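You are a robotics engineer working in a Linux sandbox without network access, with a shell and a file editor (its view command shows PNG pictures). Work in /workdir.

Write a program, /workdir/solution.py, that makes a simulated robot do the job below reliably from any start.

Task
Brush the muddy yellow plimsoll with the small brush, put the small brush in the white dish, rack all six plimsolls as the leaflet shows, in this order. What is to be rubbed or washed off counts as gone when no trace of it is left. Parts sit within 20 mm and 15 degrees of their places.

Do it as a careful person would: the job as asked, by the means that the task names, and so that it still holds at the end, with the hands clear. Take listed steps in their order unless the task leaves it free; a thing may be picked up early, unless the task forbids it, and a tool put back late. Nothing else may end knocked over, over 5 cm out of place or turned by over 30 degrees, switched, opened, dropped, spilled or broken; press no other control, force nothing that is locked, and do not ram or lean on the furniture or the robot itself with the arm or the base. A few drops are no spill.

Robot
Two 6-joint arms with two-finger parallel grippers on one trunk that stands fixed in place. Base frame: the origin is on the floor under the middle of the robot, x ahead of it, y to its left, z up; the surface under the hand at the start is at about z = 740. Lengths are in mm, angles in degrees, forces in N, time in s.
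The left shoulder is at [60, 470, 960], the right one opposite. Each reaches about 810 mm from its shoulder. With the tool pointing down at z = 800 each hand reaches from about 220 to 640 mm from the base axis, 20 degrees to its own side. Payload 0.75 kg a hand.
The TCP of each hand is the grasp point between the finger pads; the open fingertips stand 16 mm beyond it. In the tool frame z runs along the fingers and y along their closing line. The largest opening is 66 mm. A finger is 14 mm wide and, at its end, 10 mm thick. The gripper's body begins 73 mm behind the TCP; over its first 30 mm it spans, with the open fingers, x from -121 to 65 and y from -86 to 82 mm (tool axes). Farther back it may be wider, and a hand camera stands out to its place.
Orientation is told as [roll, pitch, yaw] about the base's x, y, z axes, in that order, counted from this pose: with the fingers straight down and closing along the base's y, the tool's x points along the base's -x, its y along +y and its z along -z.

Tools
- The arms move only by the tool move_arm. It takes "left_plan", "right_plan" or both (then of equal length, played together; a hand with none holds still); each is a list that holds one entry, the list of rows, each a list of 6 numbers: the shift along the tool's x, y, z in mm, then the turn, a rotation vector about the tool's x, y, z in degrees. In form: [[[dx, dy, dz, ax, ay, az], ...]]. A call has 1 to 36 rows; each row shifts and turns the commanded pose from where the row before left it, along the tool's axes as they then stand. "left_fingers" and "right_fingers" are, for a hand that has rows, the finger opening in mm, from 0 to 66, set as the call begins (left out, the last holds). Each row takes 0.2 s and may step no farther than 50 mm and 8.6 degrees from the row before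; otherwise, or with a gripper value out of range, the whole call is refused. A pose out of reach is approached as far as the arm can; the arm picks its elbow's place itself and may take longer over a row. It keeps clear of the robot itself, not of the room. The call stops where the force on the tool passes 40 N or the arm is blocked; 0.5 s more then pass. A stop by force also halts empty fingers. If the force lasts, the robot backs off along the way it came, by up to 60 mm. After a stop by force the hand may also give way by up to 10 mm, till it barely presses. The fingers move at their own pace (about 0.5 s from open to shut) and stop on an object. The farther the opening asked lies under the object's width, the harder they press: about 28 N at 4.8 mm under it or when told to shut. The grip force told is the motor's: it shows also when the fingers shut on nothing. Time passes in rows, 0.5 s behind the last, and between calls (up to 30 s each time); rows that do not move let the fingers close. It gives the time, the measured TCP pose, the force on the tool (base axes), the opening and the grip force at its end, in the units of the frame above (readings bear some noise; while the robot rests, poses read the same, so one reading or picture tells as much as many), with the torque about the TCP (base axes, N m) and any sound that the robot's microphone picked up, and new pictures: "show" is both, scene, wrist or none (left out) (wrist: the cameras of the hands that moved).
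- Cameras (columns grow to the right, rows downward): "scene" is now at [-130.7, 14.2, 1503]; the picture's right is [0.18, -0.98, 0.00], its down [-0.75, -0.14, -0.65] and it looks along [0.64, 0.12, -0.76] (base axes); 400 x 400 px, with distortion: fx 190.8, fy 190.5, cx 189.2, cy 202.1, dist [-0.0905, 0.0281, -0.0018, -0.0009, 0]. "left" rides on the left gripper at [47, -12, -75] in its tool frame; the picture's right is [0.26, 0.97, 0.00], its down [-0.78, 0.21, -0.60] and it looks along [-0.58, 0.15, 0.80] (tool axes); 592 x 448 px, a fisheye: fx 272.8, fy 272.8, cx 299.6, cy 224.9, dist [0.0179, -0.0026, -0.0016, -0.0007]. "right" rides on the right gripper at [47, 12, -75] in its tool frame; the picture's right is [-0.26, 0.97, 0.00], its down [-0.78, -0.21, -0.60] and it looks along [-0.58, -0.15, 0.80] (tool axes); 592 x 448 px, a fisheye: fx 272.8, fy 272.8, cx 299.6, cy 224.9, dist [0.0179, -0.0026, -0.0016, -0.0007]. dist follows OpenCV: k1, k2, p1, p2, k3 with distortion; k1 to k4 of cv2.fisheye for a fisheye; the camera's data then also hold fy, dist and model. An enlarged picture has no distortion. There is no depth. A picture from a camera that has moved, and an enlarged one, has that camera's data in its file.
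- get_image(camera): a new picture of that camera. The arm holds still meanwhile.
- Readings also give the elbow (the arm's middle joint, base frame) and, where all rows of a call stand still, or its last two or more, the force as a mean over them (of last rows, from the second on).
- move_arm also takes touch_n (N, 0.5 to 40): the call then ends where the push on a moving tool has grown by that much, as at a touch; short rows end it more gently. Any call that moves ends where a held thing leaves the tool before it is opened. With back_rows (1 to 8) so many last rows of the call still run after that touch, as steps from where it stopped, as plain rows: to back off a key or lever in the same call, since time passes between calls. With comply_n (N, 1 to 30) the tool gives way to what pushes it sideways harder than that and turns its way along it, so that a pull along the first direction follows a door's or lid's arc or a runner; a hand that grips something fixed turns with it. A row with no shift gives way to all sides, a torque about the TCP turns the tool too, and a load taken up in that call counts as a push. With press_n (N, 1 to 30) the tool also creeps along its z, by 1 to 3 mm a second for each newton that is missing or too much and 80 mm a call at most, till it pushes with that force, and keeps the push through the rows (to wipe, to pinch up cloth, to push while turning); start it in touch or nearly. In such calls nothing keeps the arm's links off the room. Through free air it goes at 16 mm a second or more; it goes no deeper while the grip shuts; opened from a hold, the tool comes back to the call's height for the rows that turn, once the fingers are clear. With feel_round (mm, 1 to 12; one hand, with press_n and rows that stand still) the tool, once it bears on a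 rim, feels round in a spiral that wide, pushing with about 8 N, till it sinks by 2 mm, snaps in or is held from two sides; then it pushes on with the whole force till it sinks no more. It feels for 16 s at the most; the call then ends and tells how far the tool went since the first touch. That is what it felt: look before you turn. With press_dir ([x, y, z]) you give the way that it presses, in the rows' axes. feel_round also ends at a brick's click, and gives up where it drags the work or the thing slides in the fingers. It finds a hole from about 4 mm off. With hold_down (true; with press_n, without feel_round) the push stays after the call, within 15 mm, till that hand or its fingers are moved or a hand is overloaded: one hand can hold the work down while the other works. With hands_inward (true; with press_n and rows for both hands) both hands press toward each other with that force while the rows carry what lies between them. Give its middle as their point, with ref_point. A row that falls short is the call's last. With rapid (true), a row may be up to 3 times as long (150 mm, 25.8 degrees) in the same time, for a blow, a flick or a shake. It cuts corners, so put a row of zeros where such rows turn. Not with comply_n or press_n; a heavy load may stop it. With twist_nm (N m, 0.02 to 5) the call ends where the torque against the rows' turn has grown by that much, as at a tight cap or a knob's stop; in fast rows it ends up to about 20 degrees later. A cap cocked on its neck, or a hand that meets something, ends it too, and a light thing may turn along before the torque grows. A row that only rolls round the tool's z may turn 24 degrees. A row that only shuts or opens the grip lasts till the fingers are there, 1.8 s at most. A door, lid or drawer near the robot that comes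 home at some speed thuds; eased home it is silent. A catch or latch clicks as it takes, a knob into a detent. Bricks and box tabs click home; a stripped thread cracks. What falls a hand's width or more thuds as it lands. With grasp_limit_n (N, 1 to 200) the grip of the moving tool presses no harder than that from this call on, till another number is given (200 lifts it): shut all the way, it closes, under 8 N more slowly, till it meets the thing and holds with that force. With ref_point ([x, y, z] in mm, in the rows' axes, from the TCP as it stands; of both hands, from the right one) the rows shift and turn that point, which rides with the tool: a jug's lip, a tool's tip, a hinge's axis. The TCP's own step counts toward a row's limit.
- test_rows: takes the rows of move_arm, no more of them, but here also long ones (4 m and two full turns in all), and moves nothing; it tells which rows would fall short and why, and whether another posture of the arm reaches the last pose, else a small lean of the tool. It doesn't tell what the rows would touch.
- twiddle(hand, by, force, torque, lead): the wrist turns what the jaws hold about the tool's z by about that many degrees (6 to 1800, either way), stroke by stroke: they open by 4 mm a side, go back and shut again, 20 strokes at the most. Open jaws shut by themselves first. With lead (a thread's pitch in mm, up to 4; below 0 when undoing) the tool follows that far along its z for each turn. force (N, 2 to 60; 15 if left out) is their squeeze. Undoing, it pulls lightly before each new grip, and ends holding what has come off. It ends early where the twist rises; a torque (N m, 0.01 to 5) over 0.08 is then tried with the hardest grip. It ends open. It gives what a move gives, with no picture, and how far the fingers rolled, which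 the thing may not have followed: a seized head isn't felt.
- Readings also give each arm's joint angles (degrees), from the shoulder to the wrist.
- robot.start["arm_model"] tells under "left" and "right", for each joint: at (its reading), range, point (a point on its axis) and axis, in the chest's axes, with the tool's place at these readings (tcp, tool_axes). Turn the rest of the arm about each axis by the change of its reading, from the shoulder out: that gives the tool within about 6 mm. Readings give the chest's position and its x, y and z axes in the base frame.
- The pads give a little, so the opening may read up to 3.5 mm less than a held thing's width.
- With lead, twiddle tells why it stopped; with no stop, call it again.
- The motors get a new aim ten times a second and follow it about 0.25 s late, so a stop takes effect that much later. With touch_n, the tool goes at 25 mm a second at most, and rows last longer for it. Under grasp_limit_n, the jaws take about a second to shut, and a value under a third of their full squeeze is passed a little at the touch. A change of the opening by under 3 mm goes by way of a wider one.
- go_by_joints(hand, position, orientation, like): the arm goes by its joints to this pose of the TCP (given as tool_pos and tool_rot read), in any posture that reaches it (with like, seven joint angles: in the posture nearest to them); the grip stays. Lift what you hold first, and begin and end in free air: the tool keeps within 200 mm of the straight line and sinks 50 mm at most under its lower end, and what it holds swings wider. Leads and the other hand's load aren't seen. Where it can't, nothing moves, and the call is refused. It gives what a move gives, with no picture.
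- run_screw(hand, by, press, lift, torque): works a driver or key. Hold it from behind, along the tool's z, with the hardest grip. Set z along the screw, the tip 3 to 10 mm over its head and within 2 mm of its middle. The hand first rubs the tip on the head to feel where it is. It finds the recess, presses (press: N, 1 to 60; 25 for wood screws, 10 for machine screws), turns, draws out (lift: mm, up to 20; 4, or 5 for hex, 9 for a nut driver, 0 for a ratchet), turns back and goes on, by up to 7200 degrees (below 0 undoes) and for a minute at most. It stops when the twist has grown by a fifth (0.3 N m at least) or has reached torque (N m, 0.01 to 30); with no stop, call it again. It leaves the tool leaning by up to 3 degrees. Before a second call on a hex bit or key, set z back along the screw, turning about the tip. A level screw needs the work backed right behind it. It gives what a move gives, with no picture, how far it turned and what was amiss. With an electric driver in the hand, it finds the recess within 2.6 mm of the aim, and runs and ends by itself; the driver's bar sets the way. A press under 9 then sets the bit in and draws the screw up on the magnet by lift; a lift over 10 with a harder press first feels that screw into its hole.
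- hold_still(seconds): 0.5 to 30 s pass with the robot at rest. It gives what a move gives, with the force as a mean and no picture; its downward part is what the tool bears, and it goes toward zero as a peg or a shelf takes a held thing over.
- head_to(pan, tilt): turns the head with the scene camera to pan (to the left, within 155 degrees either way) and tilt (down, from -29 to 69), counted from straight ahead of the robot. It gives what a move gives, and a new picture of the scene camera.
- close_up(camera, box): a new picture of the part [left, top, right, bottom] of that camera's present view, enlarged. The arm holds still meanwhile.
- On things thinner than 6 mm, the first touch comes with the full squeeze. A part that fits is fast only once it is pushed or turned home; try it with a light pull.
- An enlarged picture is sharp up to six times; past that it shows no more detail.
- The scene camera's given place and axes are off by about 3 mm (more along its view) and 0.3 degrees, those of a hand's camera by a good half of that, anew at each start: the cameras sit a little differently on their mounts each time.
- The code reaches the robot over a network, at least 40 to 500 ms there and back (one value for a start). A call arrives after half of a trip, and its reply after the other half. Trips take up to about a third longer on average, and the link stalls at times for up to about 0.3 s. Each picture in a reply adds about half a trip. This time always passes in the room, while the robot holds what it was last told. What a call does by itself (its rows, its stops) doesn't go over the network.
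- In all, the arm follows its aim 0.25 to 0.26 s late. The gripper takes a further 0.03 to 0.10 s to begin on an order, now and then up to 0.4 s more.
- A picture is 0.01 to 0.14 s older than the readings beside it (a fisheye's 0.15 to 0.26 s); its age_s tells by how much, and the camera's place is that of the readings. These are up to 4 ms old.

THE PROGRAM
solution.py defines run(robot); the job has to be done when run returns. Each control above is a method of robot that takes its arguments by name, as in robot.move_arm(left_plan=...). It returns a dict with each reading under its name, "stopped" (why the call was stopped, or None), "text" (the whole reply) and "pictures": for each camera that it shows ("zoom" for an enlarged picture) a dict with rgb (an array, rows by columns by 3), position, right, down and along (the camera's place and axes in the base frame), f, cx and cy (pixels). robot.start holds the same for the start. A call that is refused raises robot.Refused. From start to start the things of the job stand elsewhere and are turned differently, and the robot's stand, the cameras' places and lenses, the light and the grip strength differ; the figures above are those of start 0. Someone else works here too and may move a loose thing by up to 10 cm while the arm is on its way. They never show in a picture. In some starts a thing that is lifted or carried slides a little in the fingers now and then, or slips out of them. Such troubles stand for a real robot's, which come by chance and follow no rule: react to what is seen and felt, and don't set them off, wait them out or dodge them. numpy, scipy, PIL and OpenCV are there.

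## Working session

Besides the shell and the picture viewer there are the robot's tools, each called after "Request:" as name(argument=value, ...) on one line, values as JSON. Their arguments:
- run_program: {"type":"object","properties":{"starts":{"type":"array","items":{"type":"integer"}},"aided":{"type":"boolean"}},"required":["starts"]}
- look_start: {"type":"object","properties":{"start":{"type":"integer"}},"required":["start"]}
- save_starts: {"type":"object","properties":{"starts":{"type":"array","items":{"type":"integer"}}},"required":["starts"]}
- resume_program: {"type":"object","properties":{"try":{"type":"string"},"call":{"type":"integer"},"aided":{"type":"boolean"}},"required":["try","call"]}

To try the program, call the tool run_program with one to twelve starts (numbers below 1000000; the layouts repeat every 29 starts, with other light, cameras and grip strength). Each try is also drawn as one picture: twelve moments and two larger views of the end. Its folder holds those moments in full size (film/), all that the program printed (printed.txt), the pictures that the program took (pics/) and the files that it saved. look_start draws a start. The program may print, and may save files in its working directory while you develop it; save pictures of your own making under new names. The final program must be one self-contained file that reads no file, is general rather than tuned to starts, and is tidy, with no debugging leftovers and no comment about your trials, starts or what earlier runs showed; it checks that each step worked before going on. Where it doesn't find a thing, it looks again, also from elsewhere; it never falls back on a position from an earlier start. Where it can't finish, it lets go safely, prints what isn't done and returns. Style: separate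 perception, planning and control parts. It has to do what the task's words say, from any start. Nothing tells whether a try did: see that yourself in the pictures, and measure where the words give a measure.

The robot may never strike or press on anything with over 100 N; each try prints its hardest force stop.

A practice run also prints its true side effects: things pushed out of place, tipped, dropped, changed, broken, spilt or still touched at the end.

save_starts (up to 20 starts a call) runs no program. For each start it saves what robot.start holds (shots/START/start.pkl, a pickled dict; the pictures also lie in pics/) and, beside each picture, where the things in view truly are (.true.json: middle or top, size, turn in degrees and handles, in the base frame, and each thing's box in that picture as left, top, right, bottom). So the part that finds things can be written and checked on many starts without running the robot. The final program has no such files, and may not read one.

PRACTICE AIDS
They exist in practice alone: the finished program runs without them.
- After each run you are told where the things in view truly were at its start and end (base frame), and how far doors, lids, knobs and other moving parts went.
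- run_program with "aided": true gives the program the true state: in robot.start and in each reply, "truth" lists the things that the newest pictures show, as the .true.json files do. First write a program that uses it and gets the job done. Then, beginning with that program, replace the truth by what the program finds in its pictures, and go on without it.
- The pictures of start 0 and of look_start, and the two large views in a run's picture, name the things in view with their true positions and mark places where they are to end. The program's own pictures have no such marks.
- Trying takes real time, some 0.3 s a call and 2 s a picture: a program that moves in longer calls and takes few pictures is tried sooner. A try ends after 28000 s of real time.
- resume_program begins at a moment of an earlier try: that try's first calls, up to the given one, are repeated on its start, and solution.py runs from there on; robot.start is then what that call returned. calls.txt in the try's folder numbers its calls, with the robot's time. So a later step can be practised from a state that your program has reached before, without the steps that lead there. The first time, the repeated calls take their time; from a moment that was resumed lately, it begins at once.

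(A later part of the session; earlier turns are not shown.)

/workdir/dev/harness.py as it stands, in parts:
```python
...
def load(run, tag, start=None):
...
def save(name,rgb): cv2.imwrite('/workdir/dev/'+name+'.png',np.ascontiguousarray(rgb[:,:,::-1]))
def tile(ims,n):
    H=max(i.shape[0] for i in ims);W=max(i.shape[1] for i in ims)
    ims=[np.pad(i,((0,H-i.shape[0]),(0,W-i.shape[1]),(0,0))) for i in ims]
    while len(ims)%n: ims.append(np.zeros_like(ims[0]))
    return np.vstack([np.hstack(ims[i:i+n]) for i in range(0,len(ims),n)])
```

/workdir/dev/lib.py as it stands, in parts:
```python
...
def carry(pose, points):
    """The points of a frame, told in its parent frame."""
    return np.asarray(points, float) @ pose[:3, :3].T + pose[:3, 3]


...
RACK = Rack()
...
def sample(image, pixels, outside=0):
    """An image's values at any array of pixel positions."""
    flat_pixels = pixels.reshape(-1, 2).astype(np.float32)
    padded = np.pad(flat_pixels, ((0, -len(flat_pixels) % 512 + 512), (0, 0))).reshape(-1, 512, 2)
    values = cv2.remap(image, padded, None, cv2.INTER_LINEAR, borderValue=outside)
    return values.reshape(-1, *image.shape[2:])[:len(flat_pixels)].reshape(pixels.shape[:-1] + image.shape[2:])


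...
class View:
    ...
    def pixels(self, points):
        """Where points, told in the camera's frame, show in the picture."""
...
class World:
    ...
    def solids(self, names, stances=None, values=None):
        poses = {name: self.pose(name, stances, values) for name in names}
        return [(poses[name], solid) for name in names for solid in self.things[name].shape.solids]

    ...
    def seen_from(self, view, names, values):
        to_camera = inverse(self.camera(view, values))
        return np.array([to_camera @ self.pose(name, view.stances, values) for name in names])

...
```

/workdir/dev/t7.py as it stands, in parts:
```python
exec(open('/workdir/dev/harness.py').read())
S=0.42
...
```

Request:
run_program(starts=[3,8,5], aided=true)

```text
start 3: the program ran to its end; ended at 91 s after 31 calls; force stops 0; side effects: none; picture: runs/017_start3/film.png
truly, at the start (base frame, mm): small brush middle [483.0, 56.0, 756.0], turned 13.0 degrees; muddy yellow plimsoll middle [305.0, 187.0, 763.0], turned -178.0 degrees; dish top [535.0, -214.0, 744.0], turned -93.0 degrees; left red plimsoll middle [300.0, -115.0, 763.0], turned 8.0 degrees; right red plimsoll middle [299.0, 451.0, 763.0], turned 165.0 degrees; right yellow plimsoll middle [277.0, 281.0, 763.0], turned -171.0 degrees; left blue plimsoll middle [307.0, 32.0, 763.0], turned -170.0 degrees; right blue plimsoll middle [319.0, 598.0, 763.0], turned 12.0 degrees; white dish middle [535.0, -214.0, 748.0], turned -93.0 degrees; plimsoll leaflet middle [737.0, 178.0, 873.0], turned -88.0 degrees
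truly, at the end (base frame, mm): small brush middle [483.0, 56.0, 756.0], turned 13.0 degrees; muddy yellow plimsoll middle [305.0, 187.0, 763.0], turned -178.0 degrees; dish top [535.0, -214.0, 744.0], turned -93.0 degrees; left red plimsoll middle [300.0, -115.0, 763.0], turned 8.0 degrees; right red plimsoll middle [299.0, 451.0, 763.0], turned 165.0 degrees; right yellow plimsoll middle [277.0, 281.0, 763.0], turned -171.0 degrees; left blue plimsoll middle [307.0, 32.0, 763.0], turned -170.0 degrees; right blue plimsoll middle [319.0, 598.0, 763.0], turned 12.0 degrees
t rows 1 pos [266.1, -165.8, 960.3] F [-3.0, -6.1, -1.0] w 66.1 g 0.1 
  obs 11 right rack:195/198 leaflet:4/11 dish:19/19 lrp:87/87 lyp:21/23 lbp:44/56
  #18 t56 right rows 11 pos [263.6, -164.2, 921.7] F [1.6, 2.3, 2.9] w 66.1 g 0.1 
     miss [-1.3 -0.1 -1.2] q [ 57.   8. 108.  -1.  66. -51.] run [  0.4   3.1   3.5  -0.2  -6.  -50.4] lag [-0.08 -0.03 -0.3   0.01  0.14 -0.14]
  #19 t57 right rows 1 pos [263.5, -164.3, 921.5] F [0.5, 1.5, 3.6] w 66.1 g 0.1 
  obs 12 right rack:42/48 dish:46/46 lrp:93/98 rrp:73/83 lyp:69/98 ryp:71/98 lbp:60/67 rbp:85/96
  #20 t63 right rows 18 pos [264.8, -164.0, 921.1] F [-2.5, -4.0, -0.3] w 66.1 g 0.1 
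     miss [-1.2 -0.4 -1.8] q [ 56.   8. 107.  -1.  66.  50.] run [ -0.3   0.3  -0.7   0.1   0.5 100. ] lag [-0.16 -0.26 -0.85  0.05  0.22 -0.04]
  #21 t64 right rows 1 pos [264.9, -163.9, 921.2] F [-1.5, -3.2, -0.3] w 66.1 g 0.0 
  obs 13 right leaflet:9/11 dish:94/94 lrp:59/59 lbp:42/45
no reach 0 -230
  #22 t68 right rows 16 pos [477.5, -37.9, 855.3] F [-10.4, -9.5, 0.8] w 66.1 g 0.1 
     miss [-2.9 -0.5 -1.4] q [ 40.  47.  60.  22.  60. -60.] run [ -16.8   39.   -48.3   22.3   -5.7 -110.1] lag [-0.2  -0.11 -1.48  0.36  0.17 -0.41]
  #23 t69 right rows 1 pos [477.6, -37.8, 855.3] F [-10.5, -8.3, 1.1] w 66.1 g 0.0 
  obs 14 right rack:153/163 leaflet:1/15 rrp:11/35 lbp:31/35 rbp:35/41
  obs 15 right rack:156/165 rrp:24/40 lbp:12/12 rbp:36/43
  #25 t75 right rows 18 pos [423.5, -5.4, 856.8] F [-7.8, -13.1, 0.8] w 66.1 g 0.1 
     miss [-0.6  0.9 -0.5] q [ 58.  48.  56. -19.  67.  62.] run [ 17.8   1.9  -3.3 -40.8   7.  122.8] lag [ 0.15 -0.55 -0.57 -0.46 -0.2   0.31]
  #26 t76 right rows 1 pos [423.5, -5.3, 856.8] F [-8.0, -12.7, -0.1] w 66.1 g 0.1 
  obs 16 right rack:47/47 leaflet:12/22 dish:26/31 lrp:24/24
  obs 17 right rack:28/37 lbp:26/26
no reach -30 -256
  #28 t83 right rows 19 pos [482.9, -88.7, 829.0] F [0.2, -0.7, 3.6] w 66.1 g 0.0 
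     miss [-0.  -1.   0.3] q [ 34.  42.  76.  32.  50. -76.] run [ -24.     3.6   19.8   51.5  -17.3 -139.2] lag [-0.07 -0.37  0.08  0.68 -0.36 -0.66]
  #29 t84 right rows 1 pos [482.8, -88.8, 828.7] F [0.1, -0.5, 3.1] w 66.1 g 0.1 
  obs 18 right rack:103/166 leaflet:1/17 rrp:7/32 rbp:23/27
  obs 19 right rack:137/167 rrp:23/42 rbp:18/32
no reach -20 -190
  #31 t90 right rows 23 pos [245.6, -555.2, 1080.9] F [4.5, -1.9, 2.0] w 66.1 g 0.0 
     miss [-3.  -0.4  1. ] q [-24. -29. 113.  -0.  96. -25.] run [-57.9 -70.4  37.4 -32.5  45.5  51.2] lag [ 0.11 -0.18 -0.34 -0.08  0.04  0.46]

start 8: the program ran to its end; ended at 108 s after 40 calls; force stops 0; side effects: none; picture: runs/017_start8/film.png
truly, at the start (base frame, mm): small brush middle [554.0, -137.0, 756.0], turned 9.0 degrees; muddy yellow plimsoll middle [422.0, 4.0, 763.0], turned -165.0 degrees; dish top [622.0, -379.0, 744.0], turned -108.0 degrees; left red plimsoll middle [385.0, -263.0, 763.0], turned 15.0 degrees; right red plimsoll middle [400.0, 260.0, 763.0], turned 165.0 degrees; right yellow plimsoll middle [414.0, 119.0, 763.0], turned 178.0 degrees; left blue plimsoll middle [402.0, -139.0, 763.0], turned 170.0 degrees; right blue plimsoll middle [427.0, 431.0, 763.0], turned -5.0 degrees; white dish middle [622.0, -379.0, 748.0], turned -108.0 degrees
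truly, at the end (base frame, mm): small brush middle [554.0, -137.0, 756.0], turned 9.0 degrees; muddy yellow plimsoll middle [422.0, 4.0, 763.0], turned -165.0 degrees; dish top [622.0, -379.0, 744.0], turned -108.0 degrees; left red plimsoll middle [385.0, -263.0, 763.0], turned 15.0 degrees; right red plimsoll middle [400.0, 260.0, 763.0], turned 165.0 degrees; right yellow plimsoll middle [414.0, 119.0, 763.0], turned 178.0 degrees; left blue plimsoll middle [402.0, -139.0, 763.0], turned 170.0 degrees; right blue plimsoll middle [427.0, 431.0, 763.0], turned -5.0 degrees
eaflet:2/12 rrp:16/35 ryp:7/20 lbp:33/37 rbp:50/55
  obs 15 right rack:137/160 rrp:37/40 ryp:13/24 lbp:18/22 rbp:49/60
  #25 t74 right rows 7 pos [586.2, -245.0, 861.2] F [15.1, 4.3, -3.3] w 66.2 g 0.1 
     miss [-1.1 -1.1 -3.8] q [ 14.  47.  59.  29.  71. -81.] run [-10.3 -11.   25.3  16.7 -15.2 -17.6] lag [-0.17 -2.   -0.62  0.06  0.32  0.  ]
  #26 t75 right rows 1 pos [586.1, -245.1, 861.4] F [14.8, 3.6, -2.8] w 66.2 g 0.1 
  obs 16 right rack:149/161 leaflet:0/19 lrp:10/12 rrp:25/30 ryp:14/19 lbp:30/30 rbp:47/55
  obs 17 right rack:128/163 rrp:28/32 ryp:15/20 lbp:15/15 rbp:47/64
  #28 t82 right rows 18 pos [525.7, -216.2, 854.6] F [10.5, 6.1, -2.1] w 66.2 g 0.0 
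     miss [ 0.2  0.4 -1.1] q [ 32.  33.  84. -12.  50.  43.] run [ 18.1 -14.5  26.1 -41.  -23.4 125. ] lag [ 0.12 -2.07 -0.06 -0.39 -0.05  0.47]
  #29 t82 right rows 1 pos [525.6, -216.2, 854.7] F [10.4, 6.2, -2.7] w 66.2 g 0.0 
  obs 18 right rack:43/44 dish:30/32
  obs 19 right rack:28/37
  #31 t86 right rows 6 pos [553.7, -212.5, 866.0] F [-12.4, -5.8, -0.9] w 66.2 g 0.0 
     miss [-1.3 -0.1 -1.6] q [29. 42. 63. -3. 68. 34.] run [ -3.6   9.3 -21.    9.3  18.8 -10.2] lag [-0.4  -0.15 -1.67  0.51  0.69 -0.63]
  #32 t87 right rows 1 pos [553.9, -212.4, 866.1] F [-11.6, -5.1, -0.9] w 66.2 g 0.1 
  obs 20 right rack:29/29 dish:36/36
  obs 21 right rack:12/24 dish:14/14
  #34 t94 right rows 19 pos [588.3, -292.5, 834.9] F [1.9, 0.9, 2.7] w 66.2 g 0.0 
     miss [-0.4 -0.1 -1. ] q [  7.  47.  66.  36.  68. -93.] run [   0.     5.1    2.7   38.8   -4.4 -126.7] lag [-0.31 -0.34 -0.08  0.4  -0.12 -0.2 ]
  #35 t94 right rows 1 pos [588.1, -292.6, 834.6] F [1.4, -0.7, 2.1] w 66.2 g 0.0 
  obs 22 right rack:129/167 leaflet:0/21 dish:24/25 lrp:32/36 rrp:16/27 ryp:8/16 rbp:19/31
  obs 23 right rack:128/167 dish:10/11 rrp:23/32 lyp:0/11 ryp:13/18 rbp:22/38
  #37 t100 right rows 13 pos [567.8, -146.2, 888.7] F [2.3, 0.7, -4.4] w 66.2 g 0.1 
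     miss [0.9 0.7 0.9] q [ 30.  43.  59.   8.  60. -13.] run [ 22.8  -4.5  -6.5 -27.6 -12.   79.5] lag [-0.04 -2.16 -1.29  0.15  0.16 -0.18]
  #38 t101 right rows 1 pos [567.8, -146.2, 889.4] F [2.8, 1.0, -4.4] w 66.2 g 0.0 
  obs 24 right rack:58/59 leaflet:3/33 lyp:43/43 ryp:12/12
  obs 25 right rack:55/59 leaflet:2/12 dish:32/36 lbp:14/17
  #40 t108 right rows 23 pos [248.5, -551.2, 1079.0] F [5.4, -2.4, 3.4] w 66.2 g 0.1 
     miss [-1.7  0.8  1.4] q [-27. -28. 113.   3.  97. -23.] run [-56.9 -69.8  53.3  -4.4  36.6  -9.9] lag [-0.36 -0.56 -0.12  0.    0.23 -0.11]

start 5: the program ran to its end; ended at 134 s after 49 calls; force stops 0; side effects: none; picture: runs/017_start5/film.png
truly, at the start (base frame, mm): small brush middle [487.0, -112.0, 756.0], turned -8.0 degrees; muddy yellow plimsoll middle [376.0, 149.0, 763.0], turned 178.0 degrees; dish top [574.0, -268.0, 744.0], turned -69.0 degrees; left red plimsoll middle [336.0, -80.0, 763.0], turned 13.0 degrees; right red plimsoll middle [367.0, 401.0, 763.0], turned -176.0 degrees; right yellow plimsoll middle [493.0, 248.0, 763.0], turned 173.0 degrees; left blue plimsoll middle [368.0, 40.0, 763.0], turned 167.0 degrees; right blue plimsoll middle [401.0, 539.0, 763.0], turned 22.0 degrees; white dish middle [574.0, -268.0, 748.0], turned -69.0 degrees
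truly, at the end (base frame, mm): small brush middle [487.0, -112.0, 756.0], turned -8.0 degrees; muddy yellow plimsoll middle [376.0, 149.0, 763.0], turned 178.0 degrees; dish top [574.0, -268.0, 744.0], turned -69.0 degrees; left red plimsoll middle [336.0, -80.0, 763.0], turned 13.0 degrees; right red plimsoll middle [367.0, 401.0, 763.0], turned -176.0 degrees; right yellow plimsoll middle [493.0, 248.0, 763.0], turned 173.0 degrees; left blue plimsoll middle [368.0, 40.0, 763.0], turned 167.0 degrees; right blue plimsoll middle [401.0, 539.0, 763.0], turned 22.0 degrees; plimsoll leaflet middle [809.0, 107.0, 873.0], turned -88.0 degrees
5 right rows 1 pos [511.3, 11.1, 889.7] F [-12.1, -13.6, -1.4] w 66.0 g 0.1 
  obs 22 right rack:61/61 leaflet:2/27 lyp:36/39 ryp:18/18 brush:11/11
  obs 23 right rack:55/61 lbp:11/20 brush:16/17
  #37 t103 right rows 27 pos [251.4, -557.3, 1079.4] F [4.4, -2.3, 3.3] w 66.0 g 0.1 
     miss [0.  1.2 1.4] q [-26. -29. 114.   2.  94. -25.] run [-73.1 -86.8  83.    1.4  24.1 -27.4] lag [-0.28 -0.67 -0.01  0.08  0.14 -0.16]
  #38 t107 left rows 16 pos [375.9, 271.0, 959.1] F [-6.6, 4.5, -1.3] w 66.0 g 0.2 
     miss [-0.6 -0.1 -0.9] q [ 32.   6. 102.   0.  72.   0.] run [ 66.5  30.8  -8.5   0.2 -22.2  34.4] lag [ 0.14 -0.34 -0.67 -0.01 -0.42  0.16]
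  #39 t108 left rows 1 pos [376.1, 270.8, 959.2] F [-6.2, 4.8, -1.2] w 66.0 g 0.0 
  obs 24 left rack:159/168 leaflet:7/12 rrp:71/76 lyp:54/66 ryp:46/65 lbp:11/11 rbp:50/50
  #40 t114 left rows 12 pos [379.7, 272.9, 929.1] F [-0.7, 0.2, 3.1] w 66.0 g 0.1 
     miss [0.5 0.  0.5] q [ 30.   8. 105.   4.  67.  52.] run [-2.2  2.7  2.7  3.5 -4.7 51.7] lag [-0.17 -0.18 -0.08  0.19 -0.23  0.04]
  #41 t114 left rows 1 pos [379.7, 272.9, 928.9] F [-0.5, -0.3, 3.4] w 66.0 g 0.0 
  obs 25 left rack:124/135 leaflet:12/12 rrp:61/65 lyp:57/71 ryp:39/48 lbp:11/11 rbp:33/33
  #42 t120 left rows 18 pos [379.6, 274.6, 927.4] F [3.6, -1.8, -2.3] w 66.0 g 0.0 
     miss [ 0.8  0.5 -1.2] q [ 30.   8. 105.   4.  67. -49.] run [  -0.1   -0.2    0.3   -0.    -0.1 -100.3] lag [ 0.04 -1.33 -0.11  0.03 -0.06  0.23]
  #43 t121 left rows 1 pos [379.5, 274.6, 927.4] F [3.6, -2.7, -2.5] w 66.0 g 0.2 
  obs 26 left rack:172/199 dish:94/94 lrp:46/56 rrp:24/24 lyp:57/76 ryp:46/52 lbp:62/74 brush:16/16
  #44 t126 left rows 16 pos [499.9, 249.8, 890.1] F [-7.4, 4.0, 0.3] w 66.0 g 0.1 
     miss [-1.1  1.1 -0.4] q [ 30.  22.  94. -11.  48.  43.] run [  0.4  14.  -11.3 -15.  -19.1  91.9] lag [ 0.16 -0.28 -0.9  -0.18 -0.38 -0.12]
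  #45 t127 left rows 1 pos [500.1, 249.6, 890.2] F [-7.3, 4.3, 0.0] w 66.0 g 0.0 
  obs 27 left rack:108/124 leaflet:4/24 rrp:16/18 ryp:34/34
  obs 28 left rack:66/84 ryp:56/58
  #47 t132 left rows 13 pos [532.2, 245.9, 875.9] F [-9.8, 3.2, 0.1] w 66.0 g 0.0 
     miss [-1.6  0.9  0.4] q [ 20.  29.  87.  20.  50. -45.] run [-10.2   7.2  -8.1  31.    2.4 -88.2] lag [-0.21 -0.04 -1.26  0.34  0.32 -0.09]
  #48 t133 left rows 1 pos [532.4, 245.9, 876.0] F [-8.7, 3.3, 0.6] w 66.0 g 0.0 
  obs 29 left rack:71/78 leaflet:11/28 lyp:37/43 ryp:32/37 lbp:13/16
  obs 30 left rack:72/82 leaflet:16/24 lrp:10/12 lyp:53/70 ryp:56/64 lbp:43/46
```

```bash
cd /workdir && cat > dev/t8.py <<'E'
exec(open('/workdir/dev/harness.py').read())
ims=[]
for st,tags in ((8,(15,17,19,23)),(3,(15,19,17)),(5,(28,30))):
  for t in tags:
    w,v=load(17,t,st)
    k=600/v.rgb.shape[1]
    im=cv2.resize(v.rgb,None,fx=k,fy=k); im=(255*(im/255)**0.7).astype(np.uint8)
    loc=w.seen_from(v,['rack'],w.values)[0]
    for so in RACK.solids[4:8]:
        c=so.corners
        for a,b in itertools.combinations(c,2):
            if (abs(a-b)>1e-6).sum()==1:
                q=carry(loc,np.linspace(a,b,20)); q=q[q[:,2]>20]
                if len(q): cv2.polylines(im,[((v.pixels(q)+.5)*k).astype(np.int32)],False,(0,255,0),1)
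    cv2.putText(im,f'{st}/{t}',(3,14),0,.5,(255,255,0));ims.append(im)
save('m',tile(ims,3))
E
OMP_NUM_THREADS=1 python3 dev/t8.py
```

```text
(no output)
```

View /workdir/dev/m.png

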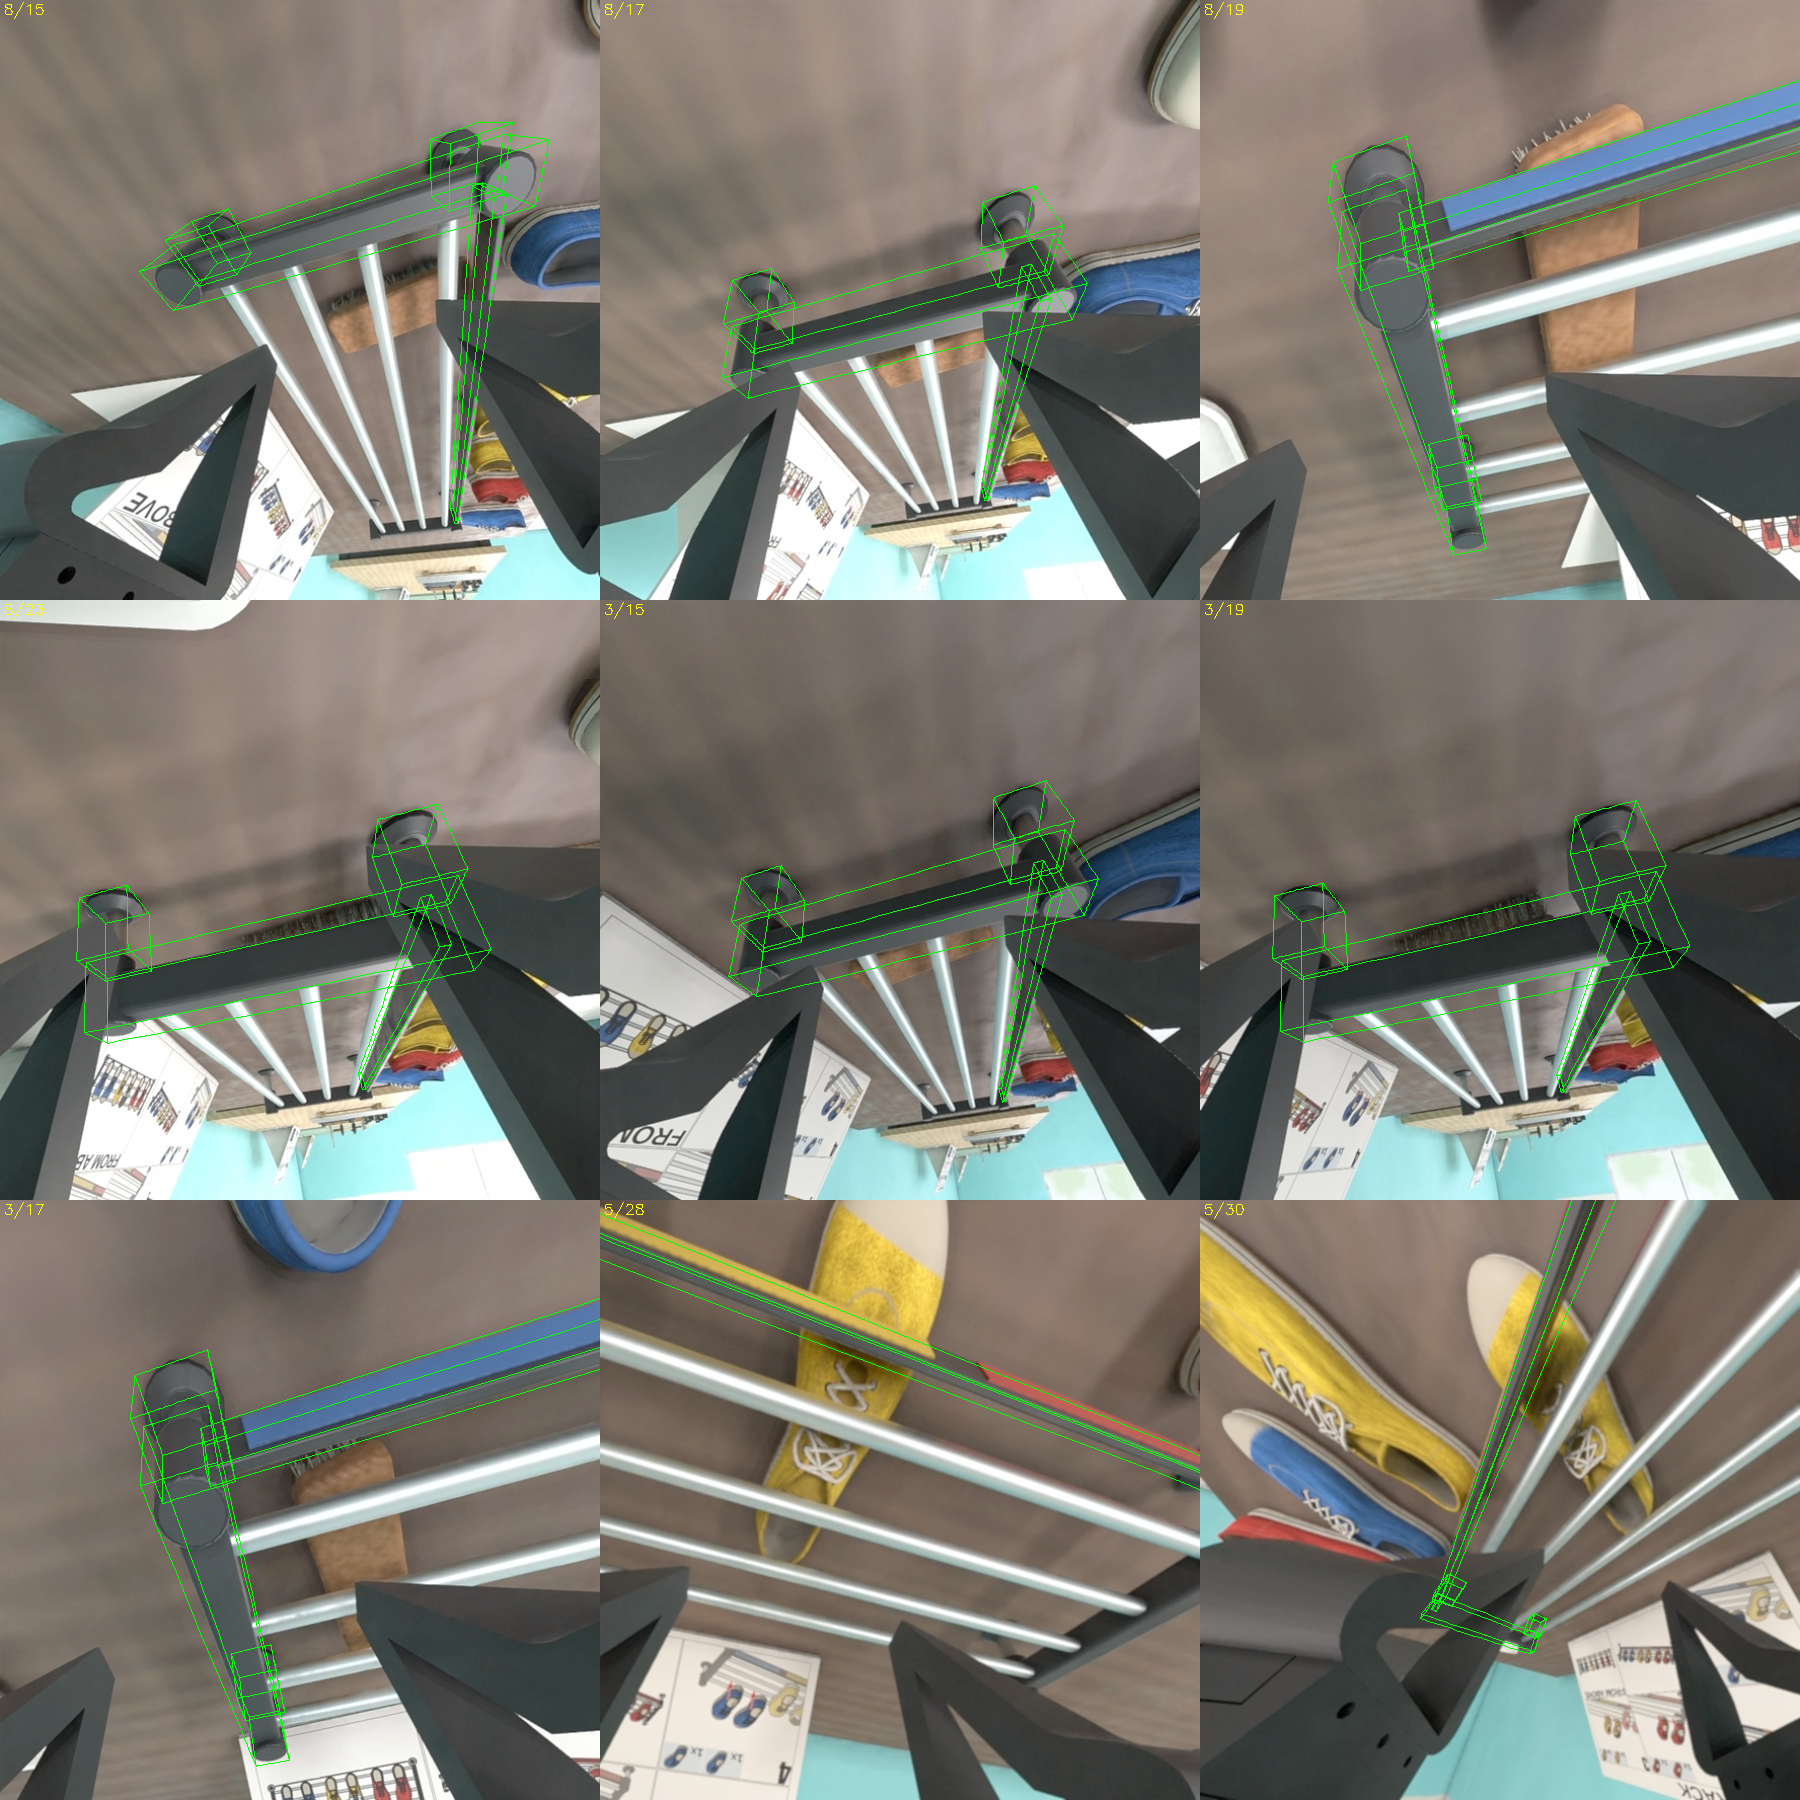

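```bash
cd /workdir && cat > dev/t9.py <<'E'
exec(open('/workdir/dev/harness.py').read())
K=8
def section(items,fn,lo,hi):
    ims=[];E=[]
    for st,t in items:
        w,v=load(17,t,st)
        loc=w.seen_from(v,['rack'],w.values)[0]
        a,z=np.meshgrid(np.arange(lo,hi,1/K),np.arange(80,10,-1/K))
        im=np.mean([sample(v.rgb,v.pixels(carry(loc,P))).astype(np.float32) for P in fn(a,z)],0)
        im=(255*(im/255)**0.55).astype(np.uint8)
        g=cv2.GaussianBlur(im.astype(np.float32),(0,0),2);e=np.hypot(cv2.Sobel(g,-1,1,0),cv2.Sobel(g,-1,0,1)).max(-1)
        E.append(np.clip(e*8,0,255));ims.append(im)
    return ims,E
def gridl(im,lo,hi):
    im=np.ascontiguousarray(im.astype(np.uint8))
    for y in range(lo,hi,5):
        for z in range(10,80,5): cv2.circle(im,((y-lo)*K,(80-z)*K),2 if (y%10==0 and z%10==0) else 1,(255,255,255),-1)
    for y in range(lo,hi,10): cv2.putText(im,str(y),((y-lo)*K-12,12),0,.4,(255,255,0))
    for z in range(10,80,10): cv2.putText(im,str(z),(0,(80-z)*K+4),0,.4,(255,255,0))
    return im
ims,E=section(((8,15),(8,17),(8,23),(3,15),(3,19),(8,19)),lambda a,z:[np.stack([0*a+x,a,z],-1) for x in (10,20,30,36)],-280,-230)
out=[gridl(i,-280,-230) for i in ims]+[gridl(np.stack([E[0],E[1],E[2]],-1),-280,-230),gridl(np.stack([E[5],E[3],E[4]],-1),-280,-230)]
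save('m',tile(out,4))
E
OMP_NUM_THREADS=1 python3 dev/t9.py
```

```text
(no output)
```

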